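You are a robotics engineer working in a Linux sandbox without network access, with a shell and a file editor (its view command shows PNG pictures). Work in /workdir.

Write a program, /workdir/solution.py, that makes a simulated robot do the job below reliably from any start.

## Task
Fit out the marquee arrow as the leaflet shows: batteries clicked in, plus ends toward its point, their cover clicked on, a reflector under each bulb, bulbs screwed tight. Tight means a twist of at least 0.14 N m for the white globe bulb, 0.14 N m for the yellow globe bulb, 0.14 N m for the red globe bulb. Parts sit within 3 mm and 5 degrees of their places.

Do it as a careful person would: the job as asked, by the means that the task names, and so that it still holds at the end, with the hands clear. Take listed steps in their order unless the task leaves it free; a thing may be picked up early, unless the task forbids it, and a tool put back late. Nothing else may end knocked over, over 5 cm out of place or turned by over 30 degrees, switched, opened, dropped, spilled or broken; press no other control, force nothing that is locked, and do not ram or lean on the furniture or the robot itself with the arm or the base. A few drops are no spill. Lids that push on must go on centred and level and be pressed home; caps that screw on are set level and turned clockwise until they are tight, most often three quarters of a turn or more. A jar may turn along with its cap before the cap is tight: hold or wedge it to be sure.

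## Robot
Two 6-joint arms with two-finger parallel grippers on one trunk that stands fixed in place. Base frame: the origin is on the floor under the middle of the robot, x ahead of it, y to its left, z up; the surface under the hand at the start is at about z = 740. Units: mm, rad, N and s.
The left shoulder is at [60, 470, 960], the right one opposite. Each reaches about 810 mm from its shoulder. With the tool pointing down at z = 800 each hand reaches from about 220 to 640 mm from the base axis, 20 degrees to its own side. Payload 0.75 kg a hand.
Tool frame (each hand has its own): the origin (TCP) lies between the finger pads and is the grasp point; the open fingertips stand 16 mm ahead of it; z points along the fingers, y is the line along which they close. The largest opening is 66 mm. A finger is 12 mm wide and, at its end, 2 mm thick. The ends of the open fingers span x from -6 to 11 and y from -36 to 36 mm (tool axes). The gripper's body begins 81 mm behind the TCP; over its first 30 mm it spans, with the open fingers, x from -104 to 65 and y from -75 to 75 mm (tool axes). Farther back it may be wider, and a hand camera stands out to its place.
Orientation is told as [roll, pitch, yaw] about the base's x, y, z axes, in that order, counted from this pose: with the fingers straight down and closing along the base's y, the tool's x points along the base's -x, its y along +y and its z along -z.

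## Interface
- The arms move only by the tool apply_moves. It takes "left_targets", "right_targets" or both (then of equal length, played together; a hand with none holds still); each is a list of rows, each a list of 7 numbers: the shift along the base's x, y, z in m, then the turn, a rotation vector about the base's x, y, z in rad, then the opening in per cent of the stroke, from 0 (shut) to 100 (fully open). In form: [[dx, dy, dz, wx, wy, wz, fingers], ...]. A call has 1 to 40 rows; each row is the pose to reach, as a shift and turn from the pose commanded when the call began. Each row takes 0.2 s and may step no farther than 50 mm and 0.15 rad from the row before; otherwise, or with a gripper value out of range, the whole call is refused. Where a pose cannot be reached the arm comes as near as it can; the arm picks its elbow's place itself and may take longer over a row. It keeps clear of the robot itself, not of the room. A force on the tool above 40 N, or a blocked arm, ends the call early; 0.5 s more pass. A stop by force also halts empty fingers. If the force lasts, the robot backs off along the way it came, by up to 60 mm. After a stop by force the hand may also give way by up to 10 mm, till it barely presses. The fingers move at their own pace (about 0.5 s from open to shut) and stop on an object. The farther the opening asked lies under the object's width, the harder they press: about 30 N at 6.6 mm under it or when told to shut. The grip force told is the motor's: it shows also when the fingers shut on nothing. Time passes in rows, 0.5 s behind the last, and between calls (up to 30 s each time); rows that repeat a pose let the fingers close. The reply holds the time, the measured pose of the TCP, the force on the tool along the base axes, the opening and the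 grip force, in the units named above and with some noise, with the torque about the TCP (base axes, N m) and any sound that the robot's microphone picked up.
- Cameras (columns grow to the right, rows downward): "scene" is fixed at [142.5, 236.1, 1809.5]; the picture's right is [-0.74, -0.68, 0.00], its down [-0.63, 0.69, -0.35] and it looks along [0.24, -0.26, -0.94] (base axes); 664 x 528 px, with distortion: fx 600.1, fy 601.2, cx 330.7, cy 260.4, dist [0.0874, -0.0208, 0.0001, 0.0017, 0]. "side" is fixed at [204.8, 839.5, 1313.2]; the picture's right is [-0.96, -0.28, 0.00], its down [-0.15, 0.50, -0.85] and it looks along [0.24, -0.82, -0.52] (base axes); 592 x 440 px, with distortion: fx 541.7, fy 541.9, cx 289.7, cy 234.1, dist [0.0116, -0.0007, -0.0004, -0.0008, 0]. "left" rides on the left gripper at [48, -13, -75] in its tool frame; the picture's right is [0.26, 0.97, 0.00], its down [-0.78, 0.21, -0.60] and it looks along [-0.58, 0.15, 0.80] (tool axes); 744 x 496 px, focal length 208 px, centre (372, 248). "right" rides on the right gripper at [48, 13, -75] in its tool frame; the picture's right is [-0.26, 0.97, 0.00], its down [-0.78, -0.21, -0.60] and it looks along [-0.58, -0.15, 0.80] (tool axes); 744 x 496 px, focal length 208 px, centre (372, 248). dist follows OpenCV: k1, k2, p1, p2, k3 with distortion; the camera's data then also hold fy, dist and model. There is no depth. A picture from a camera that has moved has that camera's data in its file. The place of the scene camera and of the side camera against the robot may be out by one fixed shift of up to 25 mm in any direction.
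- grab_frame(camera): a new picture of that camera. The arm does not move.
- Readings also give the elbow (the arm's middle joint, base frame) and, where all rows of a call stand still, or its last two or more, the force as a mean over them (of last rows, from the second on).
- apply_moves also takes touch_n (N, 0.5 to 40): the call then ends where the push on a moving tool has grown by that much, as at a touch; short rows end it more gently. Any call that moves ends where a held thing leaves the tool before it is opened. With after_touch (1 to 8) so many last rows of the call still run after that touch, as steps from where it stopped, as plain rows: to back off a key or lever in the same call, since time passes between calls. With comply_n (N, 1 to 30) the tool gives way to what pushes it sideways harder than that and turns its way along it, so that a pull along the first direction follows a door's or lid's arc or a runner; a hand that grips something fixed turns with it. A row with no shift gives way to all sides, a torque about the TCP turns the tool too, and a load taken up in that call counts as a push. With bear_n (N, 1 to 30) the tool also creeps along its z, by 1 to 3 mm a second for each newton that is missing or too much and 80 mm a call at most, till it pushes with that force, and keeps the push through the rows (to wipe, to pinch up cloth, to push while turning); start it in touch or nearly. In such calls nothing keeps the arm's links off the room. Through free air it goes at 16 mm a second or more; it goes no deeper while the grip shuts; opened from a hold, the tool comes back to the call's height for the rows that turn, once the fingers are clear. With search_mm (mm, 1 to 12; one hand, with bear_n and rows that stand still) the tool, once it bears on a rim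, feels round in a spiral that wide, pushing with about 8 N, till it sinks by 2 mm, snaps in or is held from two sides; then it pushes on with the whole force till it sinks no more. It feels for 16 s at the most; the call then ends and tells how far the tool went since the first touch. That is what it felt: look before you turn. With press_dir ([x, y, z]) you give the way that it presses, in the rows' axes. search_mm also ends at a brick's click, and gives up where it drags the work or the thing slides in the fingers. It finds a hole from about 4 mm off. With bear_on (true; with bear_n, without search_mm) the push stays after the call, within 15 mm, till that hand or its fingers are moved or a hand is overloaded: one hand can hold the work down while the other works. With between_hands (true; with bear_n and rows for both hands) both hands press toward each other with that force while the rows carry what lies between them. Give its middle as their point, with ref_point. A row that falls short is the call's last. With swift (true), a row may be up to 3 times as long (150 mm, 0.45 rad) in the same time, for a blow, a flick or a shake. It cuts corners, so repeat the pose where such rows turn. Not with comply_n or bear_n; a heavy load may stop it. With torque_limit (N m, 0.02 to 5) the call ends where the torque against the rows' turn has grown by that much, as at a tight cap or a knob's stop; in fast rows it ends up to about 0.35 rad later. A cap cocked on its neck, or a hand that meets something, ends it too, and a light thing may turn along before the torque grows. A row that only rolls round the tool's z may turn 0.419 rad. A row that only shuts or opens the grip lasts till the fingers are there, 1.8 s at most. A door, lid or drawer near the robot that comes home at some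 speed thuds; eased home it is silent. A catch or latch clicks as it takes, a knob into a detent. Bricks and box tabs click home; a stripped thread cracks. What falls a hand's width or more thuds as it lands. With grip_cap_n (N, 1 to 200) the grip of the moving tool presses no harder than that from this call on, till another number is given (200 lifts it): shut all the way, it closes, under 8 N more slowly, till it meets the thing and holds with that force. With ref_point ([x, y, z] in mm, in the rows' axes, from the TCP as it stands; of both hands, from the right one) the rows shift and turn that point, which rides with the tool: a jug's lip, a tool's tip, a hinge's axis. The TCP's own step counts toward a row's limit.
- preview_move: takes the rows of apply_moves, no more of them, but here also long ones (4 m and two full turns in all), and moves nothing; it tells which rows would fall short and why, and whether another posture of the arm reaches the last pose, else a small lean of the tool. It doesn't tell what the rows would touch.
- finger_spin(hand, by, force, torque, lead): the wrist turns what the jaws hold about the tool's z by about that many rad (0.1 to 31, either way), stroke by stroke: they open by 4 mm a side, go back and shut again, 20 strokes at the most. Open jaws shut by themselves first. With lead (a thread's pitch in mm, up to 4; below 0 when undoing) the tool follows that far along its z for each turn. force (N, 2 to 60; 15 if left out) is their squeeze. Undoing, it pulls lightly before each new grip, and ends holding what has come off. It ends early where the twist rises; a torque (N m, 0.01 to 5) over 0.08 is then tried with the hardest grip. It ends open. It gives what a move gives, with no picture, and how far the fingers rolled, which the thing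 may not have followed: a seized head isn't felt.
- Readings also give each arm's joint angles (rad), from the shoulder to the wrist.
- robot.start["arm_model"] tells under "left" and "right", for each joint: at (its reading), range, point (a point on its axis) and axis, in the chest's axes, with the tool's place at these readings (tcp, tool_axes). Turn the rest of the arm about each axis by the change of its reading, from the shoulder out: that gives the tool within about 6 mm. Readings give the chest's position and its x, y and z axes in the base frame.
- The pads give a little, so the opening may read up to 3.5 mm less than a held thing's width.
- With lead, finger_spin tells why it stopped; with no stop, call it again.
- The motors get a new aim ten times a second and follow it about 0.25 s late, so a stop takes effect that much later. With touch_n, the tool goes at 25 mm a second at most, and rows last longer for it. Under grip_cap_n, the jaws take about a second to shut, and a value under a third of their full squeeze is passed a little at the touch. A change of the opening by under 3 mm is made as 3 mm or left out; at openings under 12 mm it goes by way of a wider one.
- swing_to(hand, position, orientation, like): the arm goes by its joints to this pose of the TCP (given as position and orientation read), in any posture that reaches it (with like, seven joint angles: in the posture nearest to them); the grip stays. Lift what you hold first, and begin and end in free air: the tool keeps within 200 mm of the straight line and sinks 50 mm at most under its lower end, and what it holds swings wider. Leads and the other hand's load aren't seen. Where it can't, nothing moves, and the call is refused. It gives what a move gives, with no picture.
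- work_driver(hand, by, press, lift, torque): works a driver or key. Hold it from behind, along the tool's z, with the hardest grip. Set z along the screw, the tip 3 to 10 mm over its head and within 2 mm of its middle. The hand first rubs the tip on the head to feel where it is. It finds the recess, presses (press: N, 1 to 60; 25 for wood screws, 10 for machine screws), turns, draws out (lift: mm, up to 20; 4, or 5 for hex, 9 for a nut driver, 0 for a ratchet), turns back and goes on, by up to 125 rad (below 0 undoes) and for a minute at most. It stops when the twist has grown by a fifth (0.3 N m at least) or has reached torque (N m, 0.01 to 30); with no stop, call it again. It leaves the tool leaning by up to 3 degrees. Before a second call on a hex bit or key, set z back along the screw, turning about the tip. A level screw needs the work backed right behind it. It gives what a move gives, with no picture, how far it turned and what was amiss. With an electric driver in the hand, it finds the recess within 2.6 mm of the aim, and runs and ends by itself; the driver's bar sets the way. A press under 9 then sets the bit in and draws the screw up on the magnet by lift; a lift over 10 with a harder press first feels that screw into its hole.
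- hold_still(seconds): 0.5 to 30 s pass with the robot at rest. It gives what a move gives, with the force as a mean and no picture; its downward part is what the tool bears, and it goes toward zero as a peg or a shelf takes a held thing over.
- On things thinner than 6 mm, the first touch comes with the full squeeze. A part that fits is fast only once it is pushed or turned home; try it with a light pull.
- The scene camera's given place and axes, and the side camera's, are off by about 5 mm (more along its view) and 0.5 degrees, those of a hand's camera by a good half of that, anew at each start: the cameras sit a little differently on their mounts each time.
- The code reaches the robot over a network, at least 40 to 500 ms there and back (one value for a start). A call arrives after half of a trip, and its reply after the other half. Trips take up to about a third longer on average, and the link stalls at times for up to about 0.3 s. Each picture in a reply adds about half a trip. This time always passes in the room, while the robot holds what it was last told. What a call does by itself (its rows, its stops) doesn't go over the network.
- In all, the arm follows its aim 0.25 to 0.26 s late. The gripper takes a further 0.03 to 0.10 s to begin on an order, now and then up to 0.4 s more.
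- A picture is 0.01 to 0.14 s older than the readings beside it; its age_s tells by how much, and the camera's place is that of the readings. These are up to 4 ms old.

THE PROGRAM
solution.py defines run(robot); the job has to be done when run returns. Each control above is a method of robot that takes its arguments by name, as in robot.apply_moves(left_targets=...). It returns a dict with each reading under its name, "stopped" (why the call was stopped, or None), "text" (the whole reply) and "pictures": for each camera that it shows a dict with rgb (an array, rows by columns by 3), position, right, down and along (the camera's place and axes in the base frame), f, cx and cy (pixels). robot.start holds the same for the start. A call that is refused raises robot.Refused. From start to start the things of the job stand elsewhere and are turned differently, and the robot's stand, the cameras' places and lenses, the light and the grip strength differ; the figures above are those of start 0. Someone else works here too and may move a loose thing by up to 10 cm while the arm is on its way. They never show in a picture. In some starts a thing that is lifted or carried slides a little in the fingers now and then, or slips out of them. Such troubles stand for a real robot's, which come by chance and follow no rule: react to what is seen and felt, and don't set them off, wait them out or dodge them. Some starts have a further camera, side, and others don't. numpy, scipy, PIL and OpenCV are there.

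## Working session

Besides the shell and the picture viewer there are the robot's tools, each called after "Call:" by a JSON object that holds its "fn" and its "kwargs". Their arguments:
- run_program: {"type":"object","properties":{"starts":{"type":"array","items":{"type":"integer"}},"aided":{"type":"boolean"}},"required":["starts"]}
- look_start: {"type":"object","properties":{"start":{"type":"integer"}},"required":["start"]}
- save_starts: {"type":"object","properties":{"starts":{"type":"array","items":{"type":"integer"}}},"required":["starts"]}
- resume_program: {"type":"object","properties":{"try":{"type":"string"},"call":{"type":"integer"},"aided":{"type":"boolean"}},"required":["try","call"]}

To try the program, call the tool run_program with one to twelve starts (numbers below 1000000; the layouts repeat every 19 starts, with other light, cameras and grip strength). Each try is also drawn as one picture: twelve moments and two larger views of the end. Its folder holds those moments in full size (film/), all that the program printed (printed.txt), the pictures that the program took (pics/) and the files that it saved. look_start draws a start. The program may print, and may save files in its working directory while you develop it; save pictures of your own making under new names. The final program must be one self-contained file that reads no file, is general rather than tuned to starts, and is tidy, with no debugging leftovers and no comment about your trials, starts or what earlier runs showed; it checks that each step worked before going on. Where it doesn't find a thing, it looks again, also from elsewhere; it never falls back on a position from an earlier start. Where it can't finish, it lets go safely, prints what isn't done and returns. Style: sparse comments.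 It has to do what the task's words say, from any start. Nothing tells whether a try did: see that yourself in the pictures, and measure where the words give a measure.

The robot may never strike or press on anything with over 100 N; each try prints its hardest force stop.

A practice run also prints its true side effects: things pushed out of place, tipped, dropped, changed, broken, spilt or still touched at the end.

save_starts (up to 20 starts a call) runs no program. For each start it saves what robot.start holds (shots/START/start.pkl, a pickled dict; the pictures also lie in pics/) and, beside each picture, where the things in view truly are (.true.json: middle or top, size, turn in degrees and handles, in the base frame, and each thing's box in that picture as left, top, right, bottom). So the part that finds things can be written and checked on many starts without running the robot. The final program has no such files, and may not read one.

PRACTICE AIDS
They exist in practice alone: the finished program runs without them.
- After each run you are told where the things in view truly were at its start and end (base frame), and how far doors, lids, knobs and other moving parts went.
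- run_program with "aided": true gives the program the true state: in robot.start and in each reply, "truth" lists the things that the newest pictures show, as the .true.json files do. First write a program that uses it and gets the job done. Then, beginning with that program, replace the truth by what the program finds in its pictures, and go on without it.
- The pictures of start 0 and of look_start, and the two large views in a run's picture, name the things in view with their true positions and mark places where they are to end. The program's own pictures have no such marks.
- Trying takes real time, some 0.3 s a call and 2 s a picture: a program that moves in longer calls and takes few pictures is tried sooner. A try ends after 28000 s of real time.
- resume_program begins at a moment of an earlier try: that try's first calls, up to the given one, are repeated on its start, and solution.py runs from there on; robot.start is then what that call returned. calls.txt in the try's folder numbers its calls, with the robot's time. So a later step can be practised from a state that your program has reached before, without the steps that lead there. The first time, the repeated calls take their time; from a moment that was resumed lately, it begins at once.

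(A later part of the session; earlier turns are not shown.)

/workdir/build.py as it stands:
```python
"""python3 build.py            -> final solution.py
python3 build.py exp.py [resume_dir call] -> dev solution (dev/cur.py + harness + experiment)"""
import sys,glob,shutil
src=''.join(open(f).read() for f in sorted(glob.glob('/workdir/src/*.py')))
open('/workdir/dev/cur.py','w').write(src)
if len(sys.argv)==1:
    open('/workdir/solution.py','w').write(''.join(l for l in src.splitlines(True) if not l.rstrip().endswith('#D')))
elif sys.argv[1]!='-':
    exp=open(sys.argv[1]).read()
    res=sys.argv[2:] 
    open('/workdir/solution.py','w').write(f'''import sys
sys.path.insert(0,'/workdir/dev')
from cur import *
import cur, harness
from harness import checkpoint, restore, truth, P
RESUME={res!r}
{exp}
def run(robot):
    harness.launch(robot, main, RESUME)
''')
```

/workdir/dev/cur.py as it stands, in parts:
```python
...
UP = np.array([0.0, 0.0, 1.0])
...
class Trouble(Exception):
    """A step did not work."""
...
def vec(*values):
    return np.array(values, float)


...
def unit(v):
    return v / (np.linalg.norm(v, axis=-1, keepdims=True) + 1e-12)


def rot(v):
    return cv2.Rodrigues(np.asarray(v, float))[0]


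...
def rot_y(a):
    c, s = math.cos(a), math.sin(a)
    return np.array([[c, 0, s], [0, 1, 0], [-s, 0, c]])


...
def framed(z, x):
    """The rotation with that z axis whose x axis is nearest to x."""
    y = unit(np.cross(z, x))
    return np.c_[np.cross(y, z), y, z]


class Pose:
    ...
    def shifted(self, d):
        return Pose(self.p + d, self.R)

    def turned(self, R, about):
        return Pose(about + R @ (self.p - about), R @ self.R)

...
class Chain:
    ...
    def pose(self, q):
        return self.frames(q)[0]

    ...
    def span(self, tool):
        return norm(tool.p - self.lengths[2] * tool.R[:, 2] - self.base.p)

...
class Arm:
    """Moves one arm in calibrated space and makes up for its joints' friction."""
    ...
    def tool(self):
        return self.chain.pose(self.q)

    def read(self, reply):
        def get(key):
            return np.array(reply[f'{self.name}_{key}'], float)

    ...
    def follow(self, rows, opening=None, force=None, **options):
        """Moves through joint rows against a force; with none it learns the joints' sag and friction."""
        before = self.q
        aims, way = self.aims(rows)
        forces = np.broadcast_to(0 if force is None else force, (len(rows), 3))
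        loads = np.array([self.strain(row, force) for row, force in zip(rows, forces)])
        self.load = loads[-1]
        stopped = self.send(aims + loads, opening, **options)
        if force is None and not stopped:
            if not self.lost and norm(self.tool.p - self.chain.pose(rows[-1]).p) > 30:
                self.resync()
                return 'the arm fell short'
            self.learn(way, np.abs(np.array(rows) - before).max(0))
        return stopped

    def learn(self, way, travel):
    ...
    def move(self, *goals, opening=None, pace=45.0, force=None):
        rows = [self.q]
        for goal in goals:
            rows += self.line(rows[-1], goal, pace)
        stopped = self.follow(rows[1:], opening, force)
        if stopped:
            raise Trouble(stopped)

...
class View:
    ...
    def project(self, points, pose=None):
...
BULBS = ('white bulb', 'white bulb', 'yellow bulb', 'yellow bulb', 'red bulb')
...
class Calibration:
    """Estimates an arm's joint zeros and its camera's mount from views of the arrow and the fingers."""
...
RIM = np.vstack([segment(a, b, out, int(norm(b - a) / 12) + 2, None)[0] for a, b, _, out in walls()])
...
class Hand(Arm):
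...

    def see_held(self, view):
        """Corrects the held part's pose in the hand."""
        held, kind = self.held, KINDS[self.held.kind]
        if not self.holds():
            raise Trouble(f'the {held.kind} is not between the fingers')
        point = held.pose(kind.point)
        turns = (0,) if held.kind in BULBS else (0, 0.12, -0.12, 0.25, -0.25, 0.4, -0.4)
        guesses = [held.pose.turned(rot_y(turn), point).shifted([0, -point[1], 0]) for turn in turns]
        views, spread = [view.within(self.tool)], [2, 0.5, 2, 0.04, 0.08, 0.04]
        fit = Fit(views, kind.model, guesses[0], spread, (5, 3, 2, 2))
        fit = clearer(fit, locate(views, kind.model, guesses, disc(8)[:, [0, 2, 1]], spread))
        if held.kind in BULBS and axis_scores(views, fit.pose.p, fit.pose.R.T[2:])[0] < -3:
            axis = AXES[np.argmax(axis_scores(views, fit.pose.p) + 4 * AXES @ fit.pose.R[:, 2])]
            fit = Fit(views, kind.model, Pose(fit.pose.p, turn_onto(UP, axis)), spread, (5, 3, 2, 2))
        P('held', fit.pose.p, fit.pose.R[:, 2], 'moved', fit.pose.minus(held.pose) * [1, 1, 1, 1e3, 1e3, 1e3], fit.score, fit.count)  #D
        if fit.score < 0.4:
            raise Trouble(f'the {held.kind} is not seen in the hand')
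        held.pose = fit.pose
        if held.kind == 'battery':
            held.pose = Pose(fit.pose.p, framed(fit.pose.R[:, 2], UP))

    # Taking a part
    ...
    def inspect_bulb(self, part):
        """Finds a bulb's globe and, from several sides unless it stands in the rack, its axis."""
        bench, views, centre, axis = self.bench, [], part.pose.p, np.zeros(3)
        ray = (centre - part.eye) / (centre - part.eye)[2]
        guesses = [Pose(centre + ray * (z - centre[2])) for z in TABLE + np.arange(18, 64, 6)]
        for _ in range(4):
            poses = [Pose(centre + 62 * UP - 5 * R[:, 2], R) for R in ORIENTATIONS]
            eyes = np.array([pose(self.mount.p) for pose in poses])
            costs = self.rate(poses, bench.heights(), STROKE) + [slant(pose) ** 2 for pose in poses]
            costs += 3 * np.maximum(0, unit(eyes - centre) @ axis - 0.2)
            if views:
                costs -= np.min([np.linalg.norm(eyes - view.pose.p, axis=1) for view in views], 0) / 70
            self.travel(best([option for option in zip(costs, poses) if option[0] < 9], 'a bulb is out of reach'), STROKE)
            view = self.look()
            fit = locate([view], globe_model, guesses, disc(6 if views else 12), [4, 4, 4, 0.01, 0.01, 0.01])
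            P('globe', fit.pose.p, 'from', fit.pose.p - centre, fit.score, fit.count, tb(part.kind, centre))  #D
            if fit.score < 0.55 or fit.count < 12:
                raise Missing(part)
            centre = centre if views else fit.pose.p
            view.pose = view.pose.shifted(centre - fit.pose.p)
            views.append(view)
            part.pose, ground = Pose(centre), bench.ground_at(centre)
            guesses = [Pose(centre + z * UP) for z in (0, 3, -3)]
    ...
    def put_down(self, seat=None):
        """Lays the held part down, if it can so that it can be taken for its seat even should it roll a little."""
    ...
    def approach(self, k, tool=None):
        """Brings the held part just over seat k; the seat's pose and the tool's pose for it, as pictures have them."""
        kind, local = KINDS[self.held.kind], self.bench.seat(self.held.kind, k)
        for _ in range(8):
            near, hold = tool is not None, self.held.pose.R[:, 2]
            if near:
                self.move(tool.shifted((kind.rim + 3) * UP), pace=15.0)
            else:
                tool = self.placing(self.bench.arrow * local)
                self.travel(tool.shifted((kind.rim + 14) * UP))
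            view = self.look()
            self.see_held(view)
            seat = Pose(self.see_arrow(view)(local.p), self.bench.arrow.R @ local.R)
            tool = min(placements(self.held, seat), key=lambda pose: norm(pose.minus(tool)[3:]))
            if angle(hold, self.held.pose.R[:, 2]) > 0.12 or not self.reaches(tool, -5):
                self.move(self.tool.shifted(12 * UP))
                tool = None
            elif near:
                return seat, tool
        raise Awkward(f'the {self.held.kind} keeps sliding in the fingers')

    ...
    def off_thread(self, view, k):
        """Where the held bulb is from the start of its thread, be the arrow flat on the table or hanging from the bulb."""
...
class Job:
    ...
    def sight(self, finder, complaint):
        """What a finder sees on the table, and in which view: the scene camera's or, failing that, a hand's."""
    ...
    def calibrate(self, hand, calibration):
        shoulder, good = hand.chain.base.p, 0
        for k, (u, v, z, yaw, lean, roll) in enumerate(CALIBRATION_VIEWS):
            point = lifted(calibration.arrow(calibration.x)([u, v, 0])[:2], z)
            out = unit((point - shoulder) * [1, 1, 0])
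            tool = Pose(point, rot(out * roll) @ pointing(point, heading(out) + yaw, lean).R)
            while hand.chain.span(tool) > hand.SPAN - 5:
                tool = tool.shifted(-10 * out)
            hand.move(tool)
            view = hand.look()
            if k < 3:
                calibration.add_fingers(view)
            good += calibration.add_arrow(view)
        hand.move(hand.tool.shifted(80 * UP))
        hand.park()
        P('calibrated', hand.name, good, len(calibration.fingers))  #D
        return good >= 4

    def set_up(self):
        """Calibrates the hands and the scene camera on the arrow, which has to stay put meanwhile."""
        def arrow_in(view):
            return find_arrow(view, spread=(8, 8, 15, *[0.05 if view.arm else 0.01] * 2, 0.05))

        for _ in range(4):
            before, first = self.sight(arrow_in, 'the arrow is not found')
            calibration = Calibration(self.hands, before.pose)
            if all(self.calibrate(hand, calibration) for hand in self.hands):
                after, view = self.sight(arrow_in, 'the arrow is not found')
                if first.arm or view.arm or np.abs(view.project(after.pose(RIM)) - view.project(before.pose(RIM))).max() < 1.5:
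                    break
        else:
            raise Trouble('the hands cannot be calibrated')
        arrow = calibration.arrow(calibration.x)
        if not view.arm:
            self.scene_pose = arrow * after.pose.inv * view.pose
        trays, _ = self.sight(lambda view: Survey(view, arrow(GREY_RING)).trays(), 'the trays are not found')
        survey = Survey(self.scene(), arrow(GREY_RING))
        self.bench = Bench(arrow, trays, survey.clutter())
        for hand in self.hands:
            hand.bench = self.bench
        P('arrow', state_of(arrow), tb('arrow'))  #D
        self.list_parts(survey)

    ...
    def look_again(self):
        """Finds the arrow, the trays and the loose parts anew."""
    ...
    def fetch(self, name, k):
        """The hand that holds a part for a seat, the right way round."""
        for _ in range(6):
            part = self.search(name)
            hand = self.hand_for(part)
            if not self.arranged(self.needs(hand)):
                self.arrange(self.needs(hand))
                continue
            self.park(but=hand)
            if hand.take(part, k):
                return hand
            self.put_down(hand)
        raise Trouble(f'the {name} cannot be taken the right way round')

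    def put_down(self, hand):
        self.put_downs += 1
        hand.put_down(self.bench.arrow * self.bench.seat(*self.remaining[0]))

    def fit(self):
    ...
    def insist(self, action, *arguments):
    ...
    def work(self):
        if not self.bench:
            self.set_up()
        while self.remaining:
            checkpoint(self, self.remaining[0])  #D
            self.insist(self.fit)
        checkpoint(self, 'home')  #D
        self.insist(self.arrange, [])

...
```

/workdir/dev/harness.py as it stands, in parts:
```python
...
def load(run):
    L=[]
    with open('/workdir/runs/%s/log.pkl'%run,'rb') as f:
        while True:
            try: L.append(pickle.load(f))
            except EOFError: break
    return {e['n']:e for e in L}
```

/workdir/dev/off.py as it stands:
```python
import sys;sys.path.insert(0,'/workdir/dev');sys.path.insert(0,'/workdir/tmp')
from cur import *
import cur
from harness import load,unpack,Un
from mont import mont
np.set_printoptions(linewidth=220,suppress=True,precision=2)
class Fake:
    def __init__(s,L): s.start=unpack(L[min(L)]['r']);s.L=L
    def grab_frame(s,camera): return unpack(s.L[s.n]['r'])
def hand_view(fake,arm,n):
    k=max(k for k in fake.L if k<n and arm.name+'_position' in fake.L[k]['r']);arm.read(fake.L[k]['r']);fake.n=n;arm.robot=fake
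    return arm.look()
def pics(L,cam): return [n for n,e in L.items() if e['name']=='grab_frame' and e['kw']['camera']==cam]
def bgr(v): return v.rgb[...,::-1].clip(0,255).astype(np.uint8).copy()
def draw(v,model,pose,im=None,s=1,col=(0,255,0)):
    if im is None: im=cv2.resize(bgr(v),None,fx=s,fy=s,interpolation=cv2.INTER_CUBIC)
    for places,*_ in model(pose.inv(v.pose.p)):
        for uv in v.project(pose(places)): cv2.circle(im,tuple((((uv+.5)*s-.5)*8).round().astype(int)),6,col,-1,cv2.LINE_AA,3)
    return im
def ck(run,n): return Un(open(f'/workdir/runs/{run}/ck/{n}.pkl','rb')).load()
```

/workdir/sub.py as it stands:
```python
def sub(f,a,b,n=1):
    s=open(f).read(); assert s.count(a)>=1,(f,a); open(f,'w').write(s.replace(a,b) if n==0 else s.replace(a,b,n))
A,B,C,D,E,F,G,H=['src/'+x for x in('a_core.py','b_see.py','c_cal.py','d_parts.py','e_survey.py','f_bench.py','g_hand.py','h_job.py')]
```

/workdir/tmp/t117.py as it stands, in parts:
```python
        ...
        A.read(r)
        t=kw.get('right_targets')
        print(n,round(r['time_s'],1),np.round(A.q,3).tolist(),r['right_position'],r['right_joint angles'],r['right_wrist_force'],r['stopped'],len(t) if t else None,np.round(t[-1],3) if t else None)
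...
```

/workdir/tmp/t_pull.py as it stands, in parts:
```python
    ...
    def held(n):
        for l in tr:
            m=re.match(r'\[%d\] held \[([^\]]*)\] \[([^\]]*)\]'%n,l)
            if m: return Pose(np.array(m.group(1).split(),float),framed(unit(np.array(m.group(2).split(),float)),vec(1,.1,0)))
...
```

```bash
cd /workdir && cat > tmp/e20.py <<'E'
from sub import *
sub(G,'''    def see_held(self, view):
        """Corrects the held part's pose in the hand."""
''','''    def see_held(self, view, needed=True):
        """Corrects the held part's pose in the hand."""
''')
sub(G,'''        turns = (0,) if held.kind in BULBS else (0, 0.12, -0.12, 0.25, -0.25, 0.4, -0.4)
        guesses = [held.pose.turned(rot_y(turn), point).shifted([0, -point[1], 0]) for turn in turns]
''','''        about = unit(self.mount.p - point) if held.kind in BULBS else vec(0, 1, 0)
        guesses = [held.pose.turned(rot(turn * about), point).shifted([0, -point[1], 0])
                   for turn in (0, 0.12, -0.12, 0.25, -0.25, 0.4, -0.4)]
''')
sub(G,'''        if fit.score < 0.4:
            raise Trouble(f'the {held.kind} is not seen in the hand')
        held.pose = fit.pose
        if held.kind == 'battery':
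            held.pose = Pose(fit.pose.p, framed(fit.pose.R[:, 2], UP))
''','''        if fit.score >= 0.4:
            held.pose = Pose(fit.pose.p, framed(fit.pose.R[:, 2], UP)) if held.kind == 'battery' else fit.pose
        elif needed:
            raise Trouble(f'the {held.kind} is not seen in the hand')
''')
sub(G,'''            self.see_held(view)
            off = self.off_thread(view, k)
''','''            self.see_held(view, needed=False)
            off = self.off_thread(view, k)
''')
sub(A,'''            self.learn(way, np.abs(np.array(rows) - before).max(0))
''','''            if self.chain.span(self.tool) < self.SPAN + 6:  # a stretched arm's joints are too ill defined
                self.learn(way, np.abs(np.array(rows) - before).max(0))
''')
sub(H,'''        hand.move(hand.tool.shifted(80 * UP))
''','''        hand.move(hand.tool.shifted(80 * UP - 30 * out))
''')
sub(H,'''        for _ in range(4):
            before, first = self.sight(arrow_in, 'the arrow is not found')
            calibration = Calibration(self.hands, before.pose)
            if all(self.calibrate(hand, calibration) for hand in self.hands):
                after, view = self.sight(arrow_in, 'the arrow is not found')
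                if first.arm or view.arm or np.abs(view.project(after.pose(RIM)) - view.project(before.pose(RIM))).max() < 1.5:
                    break
        else:
            raise Trouble('the hands cannot be calibrated')
''','''        before, first = self.sight(arrow_in, 'the arrow is not found')
        calibration = Calibration(self.hands, before.pose)
        for hand in self.hands:
            self.calibrate(hand, calibration)
        after, view = self.sight(arrow_in, 'the arrow is not found')
        if not first.arm and not view.arm and np.abs(view.project(after.pose(RIM)) - view.project(before.pose(RIM))).max() > 1.5:
            raise Trouble('the arrow has moved during the calibration')
''')
sub(H,'''        return good >= 4
''','''        if good < 4:
            raise Trouble(f'the {hand.name} hand cannot be calibrated')
''')
sub(H,'''                self.put_down(hand)
        self.look_again()
''','''                self.put_down(hand)
        if self.bench:
            self.look_again()
''')
sub(H,'''        if not self.bench:
            self.set_up()
''','''        if not self.bench:
            self.insist(self.set_up)
''')
E
python3 -c "import sys; sys.path.insert(0,'/workdir'); exec(open('tmp/e20.py').read())" && python3 build.py - && cat dev/j.py && cat > tmp/t_sp.py <<'E'
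from off import *
import glob
tot=0;hi=[]
for d in sorted(glob.glob('runs/045_*')):
    run=d[5:];L=load(run);F=Fake(L);As=[Arm(F,'left'),Arm(F,'right')]
    for n in (L if isinstance(L,dict) else range(len(L))):
        r=L[n]['r'];kw=L[n].get('kw',{})
        for A in As:
            if A.name+'_targets' in kw and A.name+'_position' in r:
                A.read(r);tot+=1;s=A.chain.span(A.tool)
                if s>596: hi.append((run[9:],n,round(s,1),round(A.q[2],2)))
print(As[0].chain.lengths,As[0].chain.bend,tot,len(hi),[h for h in hi if h[2]>598])
E
./py tmp/t_sp.py
```

```text
def main(robot):
    job = restore() if RESUME else Job(robot)
    stop = int(RESUME[2]) if len(RESUME) > 2 else 14
    if not hasattr(job, 'put_downs'): job.put_downs = 0
    for h in job.hands: h.clicked = False
    try:
        if stop < 14:
            if not job.bench: job.set_up()
            for _ in job.remaining[:stop]:
                checkpoint(job, job.remaining[0]); job.insist(job.fit)
            checkpoint(job, 'cut')
        else:
            job.work()
    except Trouble as t:
        P('GAVE UP', t, job.remaining)
    job.leave()
    P('time', job.hands[1].reply['time_s'], job.hands[0].reply['time_s'])
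[305.87 299.91 199.75] 0.19609594391483248 7329 22 [('110', 16, 604.3, np.float64(0.34)), ('111', 30, 604.4, np.float64(0.34)), ('112', 30, 599.9, np.float64(0.48)), ('113', 16, 599.1, np.float64(0.49)), ('114', 16, 605.1, np.float64(0.3)), ('114', 30, 600.5, np.float64(0.46)), ('114', 805, 599.7, np.float64(0.48)), ('114', 806, 600.0, np.float64(0.48)), ('114', 807, 605.4, np.float64(0.28)), ('115', 30, 603.1, np.float64(0.38)), ('116', 16, 605.1, np.float64(0.29)), ('116', 30, 600.1, np.float64(0.47)), ('117', 16, 604.3, np.float64(0.34)), ('117', 30, 605.5, np.float64(0.25)), ('120', 16, 598.9, np.float64(0.5)), ('120', 30, 604.8, np.float64(0.32))]
```

```bash
cd /workdir && python3 build.py dev/j.py && cat solution.py | head -20
```

```text
import sys
sys.path.insert(0,'/workdir/dev')
from cur import *
import cur, harness
from harness import checkpoint, restore, truth, P
RESUME=[]
def main(robot):
    job = restore() if RESUME else Job(robot)
    stop = int(RESUME[2]) if len(RESUME) > 2 else 14
    if not hasattr(job, 'put_downs'): job.put_downs = 0
    for h in job.hands: h.clicked = False
    try:
        if stop < 14:
            if not job.bench: job.set_up()
            for _ in job.remaining[:stop]:
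                checkpoint(job, job.remaining[0]); job.insist(job.fit)
            checkpoint(job, 'cut')
        else:
            job.work()
    except Trouble as t:
```

Call:
{"fn": "run_program", "kwargs": {"starts": [117,114,122,123,124,125,126,127,128,129,130,131], "aided": true}}

```text
start 117: the program ran to its end; ended at 1280 s after 790 calls; force stops 0; side effects: none; picture: runs/046_start117/film.png
truly, at the start (base frame, mm): red marquee arrow middle [463.0, -20.0, 752.0], turned -90.0 degrees; silver reflector middle [440.0, 422.0, 752.0], turned 80.0 degrees; silver reflector middle [426.0, 345.0, 752.0], turned 80.0 degrees; silver reflector middle [413.0, 268.0, 752.0], turned 80.0 degrees; silver reflector middle [527.0, 370.0, 752.0], turned 80.0 degrees; silver reflector middle [513.0, 287.0, 752.0], turned 80.0 degrees; green battery middle [355.0, 429.0, 751.0], turned -100.0 degrees; green battery middle [343.0, 360.0, 751.0], turned 80.0 degrees; green battery middle [330.0, 291.0, 751.0], turned -100.0 degrees; battery cover middle [350.0, -353.0, 754.0], turned -89.0 degrees; white globe bulb middle [437.0, -392.0, 775.0], turned 91.0 degrees; white globe bulb middle [649.0, -269.0, 755.0], turned -109.0 degrees; yellow globe bulb middle [528.0, -424.0, 775.0], turned 91.0 degrees; yellow globe bulb middle [436.0, -312.0, 775.0], turned 91.0 degrees; red globe bulb middle [526.0, -350.0, 775.0], turned 91.0 degrees; bulb tray middle [436.0, -352.0, 749.0], turned -89.0 degrees
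truly, at the end (base frame, mm): red marquee arrow middle [445.0, -30.0, 752.0], turned -85.0 degrees; silver reflector middle [440.0, 38.0, 753.0], turned -95.0 degrees; silver reflector middle [445.0, -32.0, 753.0], turned -34.0 degrees; silver reflector middle [494.0, -82.0, 753.0], turned 96.0 degrees; silver reflector middle [405.0, -89.0, 753.0], turned -23.0 degrees; silver reflector middle [455.0, -142.0, 753.0], turned -45.0 degrees; green battery middle [433.0, 107.0, 756.0], turned -85.0 degrees; green battery middle [451.0, 109.0, 756.0], turned -86.0 degrees; green battery middle [416.0, 106.0, 756.0], turned -86.0 degrees; battery cover middle [433.0, 107.0, 769.0], turned 94.0 degrees; white globe bulb middle [445.0, -32.0, 781.0], turned -84.0 degrees; white globe bulb middle [439.0, 37.0, 781.0], turned -25.0 degrees; yellow globe bulb middle [494.0, -83.0, 781.0], turned -94.0 degrees; yellow globe bulb middle [405.0, -90.0, 781.0], turned -102.0 degrees; red globe bulb middle [454.0, -142.0, 781.0], turned -103.0 degrees; bulb tray middle [438.0, -363.0, 749.0], turned -88.0 degrees
Trying again: stopped in row 15 (right hand): the held thing left the tool; the commanded pose is now the measured one

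start 114: the program ran to its end; ended at 1190 s after 769 calls; force stops 0; side effects: none; picture: runs/046_start114/film.png
truly, at the start (base frame, mm): red marquee arrow middle [523.0, -23.0, 752.0], turned -95.0 degrees; silver reflector middle [457.0, 395.0, 752.0], turned 90.0 degrees; silver reflector middle [457.0, 317.0, 752.0], turned 90.0 degrees; silver reflector middle [458.0, 239.0, 752.0], turned 90.0 degrees; silver reflector middle [573.0, 343.0, 752.0], turned 12.0 degrees; silver reflector middle [587.0, 251.0, 752.0], turned -27.0 degrees; green battery middle [372.0, 386.0, 751.0], turned -90.0 degrees; green battery middle [372.0, 316.0, 751.0], turned 90.0 degrees; green battery middle [373.0, 246.0, 751.0], turned -90.0 degrees; battery cover middle [401.0, -355.0, 754.0], turned -90.0 degrees; white globe bulb middle [488.0, -395.0, 775.0], turned 90.0 degrees; white globe bulb middle [690.0, -273.0, 755.0], turned 143.0 degrees; yellow globe bulb middle [578.0, -429.0, 775.0], turned 90.0 degrees; yellow globe bulb middle [488.0, -315.0, 775.0], turned 90.0 degrees; red globe bulb middle [578.0, -355.0, 775.0], turned 90.0 degrees; reflector tray middle [482.0, 317.0, 746.0], turned -90.0 degrees
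truly, at the end (base frame, mm): red marquee arrow middle [514.0, -20.0, 752.0], turned -85.0 degrees; silver reflector middle [508.0, 48.0, 753.0], turned 24.0 degrees; silver reflector middle [514.0, -21.0, 753.0], turned -35.0 degrees; silver reflector middle [563.0, -71.0, 753.0], turned -87.0 degrees; silver reflector middle [473.0, -78.0, 753.0], turned -95.0 degrees; silver reflector middle [523.0, -131.0, 753.0], turned 99.0 degrees; green battery middle [503.0, 118.0, 756.0], turned -86.0 degrees; green battery middle [521.0, 119.0, 756.0], turned -86.0 degrees; green battery middle [485.0, 116.0, 756.0], turned -86.0 degrees; battery cover middle [503.0, 118.0, 769.0], turned 95.0 degrees; white globe bulb middle [514.0, -22.0, 781.0], turned -95.0 degrees; white globe bulb middle [508.0, 48.0, 781.0], turned 97.0 degrees; yellow globe bulb middle [563.0, -72.0, 781.0], turned -85.0 degrees; yellow globe bulb middle [474.0, -79.0, 781.0], turned -94.0 degrees; red globe bulb middle [523.0, -131.0, 781.0], turned -105.0 degrees; bulb tray middle [487.0, -355.0, 749.0], turned -90.0 degrees

start 122: the program ran to its end; ended at 1291 s after 848 calls; force stops 0; side effects: none; picture: runs/046_start122/film.png
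truly, at the start (base frame, mm): red marquee arrow middle [448.0, -83.0, 752.0], turned -166.0 degrees; silver reflector middle [419.0, 329.0, 752.0], turned 94.0 degrees; silver reflector middle [425.0, 251.0, 752.0], turned 94.0 degrees; silver reflector middle [430.0, 173.0, 752.0], turned 94.0 degrees; silver reflector middle [548.0, 322.0, 752.0], turned -94.0 degrees; silver reflector middle [564.0, 198.0, 752.0], turned -61.0 degrees; green battery middle [335.0, 315.0, 751.0], turned -86.0 degrees; green battery middle [340.0, 245.0, 751.0], turned 94.0 degrees; green battery middle [345.0, 175.0, 751.0], turned -86.0 degrees; battery cover middle [375.0, -371.0, 754.0], turned 37.0 degrees; white globe bulb middle [461.0, -449.0, 775.0], turned 97.0 degrees; white globe bulb middle [536.0, -325.0, 775.0], turned 97.0 degrees; yellow globe bulb middle [554.0, -472.0, 775.0], turned 97.0 degrees; yellow globe bulb middle [451.0, -370.0, 775.0], turned 97.0 degrees; red globe bulb middle [624.0, -284.0, 755.0], turned -1.0 degrees; bulb tray middle [456.0, -409.0, 749.0], turned -83.0 degrees
truly, at the end (base frame, mm): red marquee arrow middle [433.0, -85.0, 752.0], turned -170.0 degrees; silver reflector middle [500.0, -73.0, 753.0], turned 27.0 degrees; silver reflector middle [430.0, -85.0, 753.0], turned 13.0 degrees; silver reflector middle [385.0, -138.0, 753.0], turned 74.0 degrees; silver reflector middle [371.0, -50.0, 753.0], turned -106.0 degrees; silver reflector middle [322.0, -103.0, 753.0], turned -87.0 degrees; green battery middle [569.0, -62.0, 756.0], turned -171.0 degrees; green battery middle [572.0, -80.0, 756.0], turned -170.0 degrees; green battery middle [566.0, -44.0, 757.0], turned -172.0 degrees; battery cover middle [569.0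, -62.0, 769.0], turned 10.0 degrees; white globe bulb middle [431.0, -85.0, 781.0], turned -53.0 degrees; white globe bulb middle [500.0, -74.0, 781.0], turned -73.0 degrees; yellow globe bulb middle [385.0, -139.0, 781.0], turned -53.0 degrees; yellow globe bulb middle [370.0, -50.0, 781.0], turned -54.0 degrees; red globe bulb middle [323.0, -104.0, 781.0], turned -130.0 degrees; bulb tray middle [456.0, -409.0, 749.0], turned -83.0 degrees
Trying again: the thread does not catch
Trying again: the bulb is not in its socket
Trying again: the red bulb is in its seat already

start 123: the program ran to its end; ended at 1257 s after 777 calls; force stops 0; side effects: none; picture: runs/046_start123/film.png
truly, at the start (base frame, mm): red marquee arrow middle [532.0, -72.0, 752.0], turned 87.0 degrees; silver reflector middle [475.0, 347.0, 752.0], turned 88.0 degrees; silver reflector middle [472.0, 269.0, 752.0], turned 88.0 degrees; silver reflector middle [470.0, 191.0, 752.0], turned 88.0 degrees; silver reflector middle [569.0, 308.0, 752.0], turned 88.0 degrees; silver reflector middle [588.0, 201.0, 752.0], turned -137.0 degrees; green battery middle [390.0, 341.0, 751.0], turned -92.0 degrees; green battery middle [387.0, 271.0, 751.0], turned 88.0 degrees; green battery middle [385.0, 201.0, 751.0], turned -92.0 degrees; battery cover middle [411.0, -401.0, 754.0], turned -91.0 degrees; white globe bulb middle [497.0, -442.0, 775.0], turned 89.0 degrees; white globe bulb middle [651.0, -500.0, 755.0], turned 166.0 degrees; yellow globe bulb middle [586.0, -478.0, 775.0], turned 89.0 degrees; yellow globe bulb middle [498.0, -362.0, 775.0], turned 89.0 degrees; red globe bulb middle [588.0, -404.0, 775.0], turned 89.0 degrees; bulb tray middle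 [498.0, -402.0, 749.0], turned -91.0 degrees
truly, at the end (base frame, mm): red marquee arrow middle [514.0, -63.0, 752.0], turned 97.0 degrees; silver reflector middle [522.0, -130.0, 753.0], turned -137.0 degrees; silver reflector middle [515.0, -61.0, 753.0], turned 143.0 degrees; silver reflector middle [464.0, -12.0, 753.0], turned -27.0 degrees; silver reflector middle [553.0, -1.0, 753.0], turned 3.0 degrees; silver reflector middle [502.0, 49.0, 753.0], turned 89.0 degrees; green battery middle [530.0, -200.0, 756.0], turned 96.0 degrees; green battery middle [513.0, -202.0, 756.0], turned 97.0 degrees; green battery middle [548.0, -198.0, 756.0], turned 96.0 degrees; battery cover middle [530.0, -200.0, 769.0], turned -84.0 degrees; white globe bulb middle [522.0, -131.0, 781.0], turned -93.0 degrees; white globe bulb middle [514.0, -61.0, 781.0], turned -22.0 degrees; yellow globe bulb middle [463.0, -13.0, 781.0], turned -78.0 degrees; yellow globe bulb middle [553.0, -2.0, 781.0], turned -104.0 degrees; red globe bulb middle [501.0, 48.0, 781.0], turned -75.0 degrees; bulb tray middle [496.0, -403.0, 749.0], turned -91.0 degrees

start 124: the program ran to its end; ended at 1880 s after 949 calls; force stops 0; side effects: none; picture: runs/046_start124/film.png
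truly, at the start (base frame, mm): red marquee arrow middle [575.0, 42.0, 752.0], turned -91.0 degrees; silver reflector middle [513.0, 443.0, 752.0], turned 90.0 degrees; silver reflector middle [513.0, 365.0, 752.0], turned 90.0 degrees; silver reflector middle [513.0, 287.0, 752.0], turned 90.0 degrees; silver reflector middle [608.0, 407.0, 752.0], turned 90.0 degrees; silver reflector middle [608.0, 323.0, 752.0], turned 90.0 degrees; green battery middle [428.0, 435.0, 751.0], turned -90.0 degrees; green battery middle [428.0, 365.0, 751.0], turned 90.0 degrees; green battery middle [428.0, 295.0, 751.0], turned -90.0 degrees; battery cover middle [463.0, -307.0, 754.0], turned -90.0 degrees; white globe bulb middle [538.0, -345.0, 775.0], turned 90.0 degrees; white globe bulb middle [523.0, -164.0, 766.0], turned 90.0 degrees; yellow globe bulb middle [628.0, -379.0, 775.0], turned 90.0 degrees; yellow globe bulb middle [538.0, -265.0, 775.0], turned 90.0 degrees; red globe bulb middle [628.0, -305.0, 775.0], turned 90.0 degrees; bulb tray middle [538.0, -305.0, 749.0], turned -90.0 degrees
truly, at the end (base frame, mm): red marquee arrow middle [561.0, 15.0, 752.0], turned -82.0 degrees; silver reflector middle [552.0, 83.0, 753.0], turned 39.0 degrees; silver reflector middle [561.0, 12.0, 753.0], turned -35.0 degrees; silver reflector middle [613.0, -35.0, 753.0], turned 147.0 degrees; silver reflector middle [524.0, -47.0, 753.0], turned -3.0 degrees; silver reflector middle [577.0, -97.0, 753.0], turned 106.0 degrees; green battery middle [543.0, 152.0, 757.0], turned -83.0 degrees; green battery middle [561.0, 154.0, 757.0], turned -84.0 degrees; green battery middle [525.0, 150.0, 756.0], turned -82.0 degrees; battery cover middle [543.0, 152.0, 769.0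], turned 98.0 degrees; white globe bulb middle [552.0, 83.0, 781.0], turned -122.0 degrees; white globe bulb middle [561.0, 13.0, 781.0], turned 35.0 degrees; yellow globe bulb middle [613.0, -34.0, 781.0], turned -33.0 degrees; yellow globe bulb middle [524.0, -46.0, 781.0], turned -41.0 degrees; red globe bulb middle [576.0, -96.0, 781.0], turned -53.0 degrees; reflector tray middle [538.0, 365.0, 746.0], turned -90.0 degrees

start 125: the program ran to its end; ended at 1695 s after 838 calls; force stops 0; side effects: none; picture: runs/046_start125/film.png
truly, at the start (base frame, mm): red marquee arrow middle [492.0, 47.0, 752.0], turned 180.0 degrees; silver reflector middle [473.0, 416.0, 752.0], turned 92.0 degrees; silver reflector middle [476.0, 338.0, 752.0], turned 92.0 degrees; silver reflector middle [479.0, 260.0, 752.0], turned 92.0 degrees; silver reflector middle [569.0, 384.0, 752.0], turned 92.0 degrees; silver reflector middle [611.0, 280.0, 752.0], turned 36.0 degrees; green battery middle [388.0, 405.0, 751.0], turned -88.0 degrees; green battery middle [391.0, 335.0, 751.0], turned 92.0 degrees; green battery middle [394.0, 265.0, 751.0], turned -88.0 degrees; battery cover middle [403.0, -309.0, 754.0], turned -89.0 degrees; white globe bulb middle [491.0, -348.0, 775.0], turned 91.0 degrees; white globe bulb middle [464.0, -154.0, 755.0], turned -100.0 degrees; yellow globe bulb middle [581.0, -380.0, 775.0], turned 91.0 degrees; yellow globe bulb middle [489.0, -268.0, 775.0], turned 91.0 degrees; red globe bulb middle [425.0, -225.0, 759.0], turned -8.0 degrees; reflector tray middle [501.0, 339.0, 746.0], turned -88.0 degrees
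truly, at the end (base frame, mm): red marquee arrow middle [486.0, 33.0, 752.0], turned 173.0 degrees; silver reflector middle [553.0, 23.0, 753.0], turned 143.0 degrees; silver reflector middle [483.0, 32.0, 753.0], turned 115.0 degrees; silver reflector middle [425.0, -4.0, 753.0], turned -113.0 degrees; silver reflector middle [435.0, 83.0, 753.0], turned 35.0 degrees; silver reflector middle [374.0, 46.0, 753.0], turned -30.0 degrees; green battery middle [623.0, 15.0, 756.0], turned 172.0 degrees; green battery middle [620.0, -2.0, 756.0], turned 173.0 degrees; green battery middle [625.0, 33.0, 756.0], turned 172.0 degrees; battery cover middle [623.0, 15.0, 769.0], turned -7.0 degrees; white globe bulb middle [553.0, 24.0, 781.0], turned -56.0 degrees; white globe bulb middle [484.0, 33.0, 781.0], turned -21.0 degrees; yellow globe bulb middle [425.0, -5.0, 781.0], turned -76.0 degrees; yellow globe bulb middle [436.0, 84.0, 781.0], turned -86.0 degrees; red globe bulb middle [375.0, 47.0, 781.0], turned -20.0 degrees; reflector tray middle [501.0, 339.0, 746.0], turned -88.0 degrees

start 126: the program ran to its end; ended at 2006 s after 668 calls; force stops 0; side effects: none; picture: runs/046_start126/film.png
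truly, at the start (base frame, mm): red marquee arrow middle [462.0, 35.0, 752.0], turned -94.0 degrees; silver reflector middle [421.0, 476.0, 752.0], turned 89.0 degrees; silver reflector middle [419.0, 398.0, 752.0], turned 89.0 degrees; silver reflector middle [418.0, 320.0, 752.0], turned 89.0 degrees; silver reflector middle [515.0, 439.0, 752.0], turned 89.0 degrees; silver reflector middle [514.0, 355.0, 752.0], turned 89.0 degrees; green battery middle [335.0, 469.0, 751.0], turned -91.0 degrees; green battery middle [334.0, 399.0, 751.0], turned 89.0 degrees; green battery middle [333.0, 329.0, 751.0], turned -91.0 degrees; battery cover middle [351.0, -305.0, 754.0], turned -90.0 degrees; white globe bulb middle [438.0, -345.0, 775.0], turned 90.0 degrees; white globe bulb middle [636.0, -259.0, 755.0], turned 15.0 degrees; yellow globe bulb middle [528.0, -379.0, 775.0], turned 90.0 degrees; yellow globe bulb middle [438.0, -265.0, 775.0], turned 90.0 degrees; red globe bulb middle [528.0, -305.0, 775.0], turned 90.0 degrees; bulb tray middle [438.0, -305.0, 749.0], turned -90.0 degrees
truly, at the end (base frame, mm): red marquee arrow middle [379.0, -19.0, 752.0], turned -136.0 degrees; silver reflector middle [420.0, 476.0, 752.0], turned 89.0 degrees; silver reflector middle [419.0, 398.0, 752.0], turned 89.0 degrees; silver reflector middle [418.0, 320.0, 752.0], turned 89.0 degrees; silver reflector middle [515.0, 439.0, 752.0], turned 89.0 degrees; silver reflector middle [514.0, 355.0, 752.0], turned 89.0 degrees; green battery middle [477.0, 77.0, 756.0], turned -136.0 degrees; green battery middle [490.0, 64.0, 756.0], turned -136.0 degrees; green battery middle [465.0, 90.0, 756.0], turned -136.0 degrees; battery cover middle [477.0, 78.0, 770.0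], turned 45.0 degrees; white globe bulb middle [438.0, -345.0, 775.0], turned 90.0 degrees; white globe bulb middle [636.0, -259.0, 755.0], turned 15.0 degrees; yellow globe bulb middle [528.0, -379.0, 775.0], turned 90.0 degrees; yellow globe bulb middle [438.0, -265.0, 775.0], turned 90.0 degrees; red globe bulb middle [528.0, -305.0, 775.0], turned 90.0 degrees; reflector tray middle [444.0, 398.0, 746.0], turned -91.0 degrees
Trying again: stopped in row 15 (right hand): the held thing left the tool; the commanded pose is now the measured one
Trying again: the cover cannot be gripped
Trying again: the cover cannot be gripped
Trying again: the cover cannot be gripped
Trying again: the cover cannot be gripped
Trying again: the cover cannot be gripped
Trying again: the cover cannot be gripped
Trying again: the cover cannot be taken the right way round
Trying again: the cover cannot be taken the right way round

start 127: the program ran to its end; ended at 1683 s after 937 calls; force stops 0; side effects: none; picture: runs/046_start127/film.png
truly, at the start (base frame, mm): red marquee arrow middle [527.0, -133.0, 752.0], turned -90.0 degrees; silver reflector middle [471.0, 300.0, 752.0], turned 90.0 degrees; silver reflector middle [471.0, 222.0, 752.0], turned 90.0 degrees; silver reflector middle [472.0, 144.0, 752.0], turned 90.0 degrees; silver reflector middle [566.0, 264.0, 752.0], turned 90.0 degrees; silver reflector middle [604.0, 181.0, 752.0], turned -35.0 degrees; green battery middle [386.0, 292.0, 751.0], turned -90.0 degrees; green battery middle [386.0, 222.0, 751.0], turned 90.0 degrees; green battery middle [387.0, 152.0, 751.0], turned -90.0 degrees; battery cover middle [399.0, -459.0, 754.0], turned -91.0 degrees; white globe bulb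 middle [485.0, -500.0, 775.0], turned 89.0 degrees; white globe bulb middle [681.0, -369.0, 755.0], turned 163.0 degrees; yellow globe bulb middle [575.0, -535.0, 775.0], turned 89.0 degrees; yellow globe bulb middle [486.0, -420.0, 775.0], turned 89.0 degrees; red globe bulb middle [576.0, -461.0, 775.0], turned 89.0 degrees; bulb tray middle [486.0, -460.0, 749.0], turned -91.0 degrees
truly, at the end (base frame, mm): red marquee arrow middle [513.0, -125.0, 752.0], turned -100.0 degrees; silver reflector middle [524.0, -58.0, 753.0], turned 60.0 degrees; silver reflector middle [512.0, -127.0, 753.0], turned 160.0 degrees; silver reflector middle [547.0, -188.0, 753.0], turned 150.0 degrees; silver reflector middle [459.0, -172.0, 753.0], turned 148.0 degrees; silver reflector middle [492.0, -236.0, 753.0], turned -12.0 degrees; green battery middle [537.0, 11.0, 756.0], turned -100.0 degrees; green battery middle [555.0, 7.0, 756.0], turned -101.0 degrees; green battery middle [520.0, 14.0, 756.0], turned -101.0 degrees; battery cover middle [537.0, 11.0, 769.0], turned 79.0 degrees; white globe bulb middle [512.0, -127.0, 781.0], turned -42.0 degrees; white globe bulb middle [525.0, -58.0, 781.0], turned -22.0 degrees; yellow globe bulb middle [547.0, -188.0, 781.0], turned -52.0 degrees; yellow globe bulb middle [458.0, -172.0, 781.0], turned -62.0 degrees; red globe bulb middle [492.0, -235.0, 781.0], turned -10.0 degrees; bulb tray middle [485.0, -460.0, 749.0], turned -91.0 degrees
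Trying again: stopped in row 10 (right hand): the held thing left the tool; the commanded pose is now the measured one
Trying again: the thread does not catch

start 128: the program ran to its end; ended at 1294 s after 789 calls; force stops 0; side effects: none; picture: runs/046_start128/film.png
truly, at the start (base frame, mm): red marquee arrow middle [454.0, -16.0, 752.0], turned -169.0 degrees; silver reflector middle [427.0, 423.0, 752.0], turned 84.0 degrees; silver reflector middle [419.0, 346.0, 752.0], turned 84.0 degrees; silver reflector middle [410.0, 268.0, 752.0], turned 84.0 degrees; silver reflector middle [546.0, 371.0, 752.0], turned 170.0 degrees; silver reflector middle [508.0, 293.0, 752.0], turned 84.0 degrees; green battery middle [342.0, 425.0, 751.0], turned -96.0 degrees; green battery middle [334.0, 355.0, 751.0], turned 84.0 degrees; green battery middle [326.0, 285.0, 751.0], turned -96.0 degrees; battery cover middle [353.0, -253.0, 754.0], turned 49.0 degrees; white globe bulb middle [449.0, -349.0, 775.0], turned 94.0 degrees; white globe bulb middle [532.0, -229.0, 775.0], turned 94.0 degrees; yellow globe bulb middle [541.0, -377.0, 775.0], turned 94.0 degrees; yellow globe bulb middle [444.0, -269.0, 775.0], turned 94.0 degrees; red globe bulb middle [601.0, -189.0, 755.0], turned 79.0 degrees; reflector tray middle [443.0, 343.0, 746.0], turned -96.0 degrees
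truly, at the end (base frame, mm): red marquee arrow middle [431.0, -12.0, 752.0], turned -174.0 degrees; silver reflector middle [499.0, -5.0, 753.0], turned -5.0 degrees; silver reflector middle [379.0, -62.0, 753.0], turned 130.0 degrees; silver reflector middle [428.0, -12.0, 753.0], turned 139.0 degrees; silver reflector middle [319.0, -22.0, 753.0], turned 119.0 degrees; silver reflector middle [371.0, 28.0, 753.0], turned 80.0 degrees; green battery middle [568.0, 3.0, 756.0], turned -174.0 degrees; green battery middle [570.0, -15.0, 756.0], turned -174.0 degrees; green battery middle [566.0, 21.0, 756.0], turned -174.0 degrees; battery cover middle [568.0, 3.0, 769.0], turned 6.0 degrees; white globe bulb middle [429.0, -12.0, 781.0], turned -31.0 degrees; white globe bulb middle [499.0, -5.0, 781.0], turned -51.0 degrees; yellow globe bulb middle [380.0, -62.0, 781.0], turned -21.0 degrees; yellow globe bulb middle [371.0, 27.0, 781.0], turned -31.0 degrees; red globe bulb middle [320.0, -23.0, 781.0], turned 39.0 degrees; reflector tray middle [443.0, 343.0, 746.0], turned -96.0 degrees
Trying again: the reflector is not where it was seen

start 129: the program ran to its end; ended at 1693 s after 876 calls; force stops 0; side effects: none; picture: runs/046_start129/film.png
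truly, at the start (base frame, mm): red marquee arrow middle [508.0, 11.0, 752.0], turned 172.0 degrees; silver reflector middle [474.0, 422.0, 752.0], turned 92.0 degrees; silver reflector middle [476.0, 344.0, 752.0], turned 92.0 degrees; silver reflector middle [478.0, 266.0, 752.0], turned 92.0 degrees; silver reflector middle [570.0, 388.0, 752.0], turned 92.0 degrees; silver reflector middle [572.0, 304.0, 752.0], turned 92.0 degrees; green battery middle [389.0, 411.0, 751.0], turned -88.0 degrees; green battery middle [391.0, 341.0, 751.0], turned 92.0 degrees; green battery middle [393.0, 271.0, 751.0], turned -88.0 degrees; battery cover middle [401.0, -305.0, 754.0], turned -90.0 degrees; white globe bulb middle [488.0, -345.0, 775.0], turned 90.0 degrees; white globe bulb middle [727.0, -312.0, 755.0], turned 176.0 degrees; yellow globe bulb middle [578.0, -379.0, 775.0], turned 90.0 degrees; yellow globe bulb middle [488.0, -265.0, 775.0], turned 90.0 degrees; red globe bulb middle [448.0, -208.0, 766.0], turned -117.0 degrees; bulb tray middle [488.0, -305.0, 749.0], turned -90.0 degrees
truly, at the end (base frame, mm): red marquee arrow middle [488.0, 10.0, 752.0], turned 166.0 degrees; silver reflector middle [554.0, -7.0, 753.0], turned 137.0 degrees; silver reflector middle [486.0, 9.0, 753.0], turned 57.0 degrees; silver reflector middle [424.0, -20.0, 753.0], turned 118.0 degrees; silver reflector middle [444.0, 66.0, 753.0], turned 63.0 degrees; silver reflector middle [379.0, 36.0, 753.0], turned 29.0 degrees; green battery middle [622.0, -23.0, 757.0], turned 166.0 degrees; green battery middle [618.0, -41.0, 756.0], turned 166.0 degrees; green battery middle [627.0, -6.0, 756.0], turned 166.0 degrees; battery cover middle [622.0, -23.0, 769.0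], turned -14.0 degrees; white globe bulb middle [486.0, 10.0, 781.0], turned -64.0 degrees; white globe bulb middle [554.0, -7.0, 781.0], turned -34.0 degrees; yellow globe bulb middle [423.0, -20.0, 781.0], turned -53.0 degrees; yellow globe bulb middle [445.0, 67.0, 781.0], turned -63.0 degrees; red globe bulb middle [380.0, 37.0, 781.0], turned -149.0 degrees; reflector tray middle [502.0, 344.0, 746.0], turned -88.0 degrees
Trying again: stopped in row 7 (right hand): the held thing left the tool; the commanded pose is now the measured one

start 130: the program ran to its end; ended at 1630 s after 836 calls; force stops 0; side effects: none; picture: runs/046_start130/film.png
truly, at the start (base frame, mm): red marquee arrow middle [472.0, 77.0, 752.0], turned -85.0 degrees; silver reflector middle [421.0, 498.0, 752.0], turned 91.0 degrees; silver reflector middle [422.0, 420.0, 752.0], turned 91.0 degrees; silver reflector middle [423.0, 342.0, 752.0], turned 91.0 degrees; silver reflector middle [516.0, 463.0, 752.0], turned 91.0 degrees; silver reflector middle [517.0, 379.0, 752.0], turned 91.0 degrees; green battery middle [336.0, 489.0, 751.0], turned -89.0 degrees; green battery middle [337.0, 419.0, 751.0], turned 91.0 degrees; green battery middle [338.0, 349.0, 751.0], turned -89.0 degrees; battery cover middle [366.0, -213.0, 754.0], turned -91.0 degrees; white globe bulb middle [438.0, -295.0, 775.0], turned 90.0 degrees; white globe bulb middle [528.0, -181.0, 775.0], turned 90.0 degrees; yellow globe bulb middle [528.0, -329.0, 775.0], turned 90.0 degrees; yellow globe bulb middle [438.0, -215.0, 775.0], turned 90.0 degrees; red globe bulb middle [688.0, -272.0, 755.0], turned -170.0 degrees; reflector tray middle [447.0, 420.0, 746.0], turned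 -89.0 degrees
truly, at the end (base frame, mm): red marquee arrow middle [451.0, 70.0, 752.0], turned -83.0 degrees; silver reflector middle [443.0, 137.0, 753.0], turned -83.0 degrees; silver reflector middle [451.0, 67.0, 753.0], turned -32.0 degrees; silver reflector middle [503.0, 19.0, 753.0], turned -82.0 degrees; silver reflector middle [465.0, -42.0, 753.0], turned -35.0 degrees; silver reflector middle [413.0, 9.0, 753.0], turned -2.0 degrees; green battery middle [435.0, 207.0, 756.0], turned -83.0 degrees; green battery middle [452.0, 209.0, 756.0], turned -84.0 degrees; green battery middle [417.0, 205.0, 756.0], turned -83.0 degrees; battery cover middle [435.0, 207.0, 769.0], turned -83.0 degrees; white globe bulb middle [451.0, 68.0, 781.0], turned -133.0 degrees; white globe bulb middle [443.0, 137.0, 781.0], turned 177.0 degrees; yellow globe bulb middle [502.0, 20.0, 781.0], turned -41.0 degrees; yellow globe bulb middle [413.0, 9.0, 781.0], turned -52.0 degrees; red globe bulb middle [464.0, -41.0, 781.0], turned -176.0 degrees; reflector tray middle [447.0, 420.0, 746.0], turned -89.0 degrees
Trying again: the reflector is not where it was seen
Trying again: the thread does not catch

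start 131: the program ran to its end; ended at 1399 s after 827 calls; force stops 0; side effects: none; picture: runs/046_start131/film.png
truly, at the start (base frame, mm): red marquee arrow middle [429.0, 44.0, 752.0], turned -90.0 degrees; silver reflector middle [375.0, 462.0, 752.0], turned 87.0 degrees; silver reflector middle [371.0, 384.0, 752.0], turned 87.0 degrees; silver reflector middle [367.0, 306.0, 752.0], turned 87.0 degrees; silver reflector middle [468.0, 421.0, 752.0], turned 87.0 degrees; silver reflector middle [464.0, 337.0, 752.0], turned 87.0 degrees; green battery middle [290.0, 458.0, 751.0], turned -93.0 degrees; green battery middle [286.0, 388.0, 751.0], turned 87.0 degrees; green battery middle [283.0, 318.0, 751.0], turned -93.0 degrees; battery cover middle [325.0, -304.0, 754.0], turned -86.0 degrees; white globe bulb middle [415.0, -338.0, 775.0], turned 93.0 degrees; white globe bulb middle [362.0, -289.0, 766.0], turned -8.0 degrees; yellow globe bulb middle [507.0, -367.0, 775.0], turned 93.0 degrees; yellow globe bulb middle [411.0, -259.0, 775.0], turned 93.0 degrees; red globe bulb middle [537.0, -273.0, 773.0], turned -113.0 degrees; reflector tray middle [396.0, 383.0, 746.0], turned -93.0 degrees
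truly, at the end (base frame, mm): red marquee arrow middle [400.0, 32.0, 752.0], turned -86.0 degrees; silver reflector middle [395.0, 99.0, 753.0], turned -90.0 degrees; silver reflector middle [399.0, 29.0, 753.0], turned -20.0 degrees; silver reflector middle [448.0, -22.0, 753.0], turned 88.0 degrees; silver reflector middle [406.0, -80.0, 753.0], turned -99.0 degrees; silver reflector middle [358.0, -28.0, 753.0], turned -22.0 degrees; green battery middle [391.0, 169.0, 756.0], turned -86.0 degrees; green battery middle [409.0, 170.0, 756.0], turned -87.0 degrees; green battery middle [373.0, 168.0, 756.0], turned -87.0 degrees; battery cover middle [391.0, 169.0, 769.0], turned 94.0 degrees; white globe bulb middle [396.0, 99.0, 781.0], turned -82.0 degrees; white globe bulb middle [400.0, 30.0, 781.0], turned 115.0 degrees; yellow globe bulb middle [448.0, -21.0, 781.0], turned -93.0 degrees; yellow globe bulb middle [358.0, -27.0, 781.0], turned -113.0 degrees; red globe bulb middle [407.0, -80.0, 781.0], turned 31.0 degrees; reflector tray middle [396.0, 383.0, 746.0], turned -93.0 degrees
```

```bash
cd /workdir; grep -n "checkpoint ('cover" runs/046_start126/trace.txt; W=170 ./trc 046_start126 | awk '/checkpoint \(.cover/{f=1} f' | grep -v "^\[[0-9]*\] \(trays\|checkpoint trouble\)" | head -75; ls runs/046_start126/ck
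```

```text
91:[155] checkpoint ('cover', 0)
122.pkl
155.pkl
182.pkl
185.pkl
194.pkl
240.pkl
34.pkl
355.pkl
356.pkl
357.pkl
525.pkl
668.pkl
87.pkl
```

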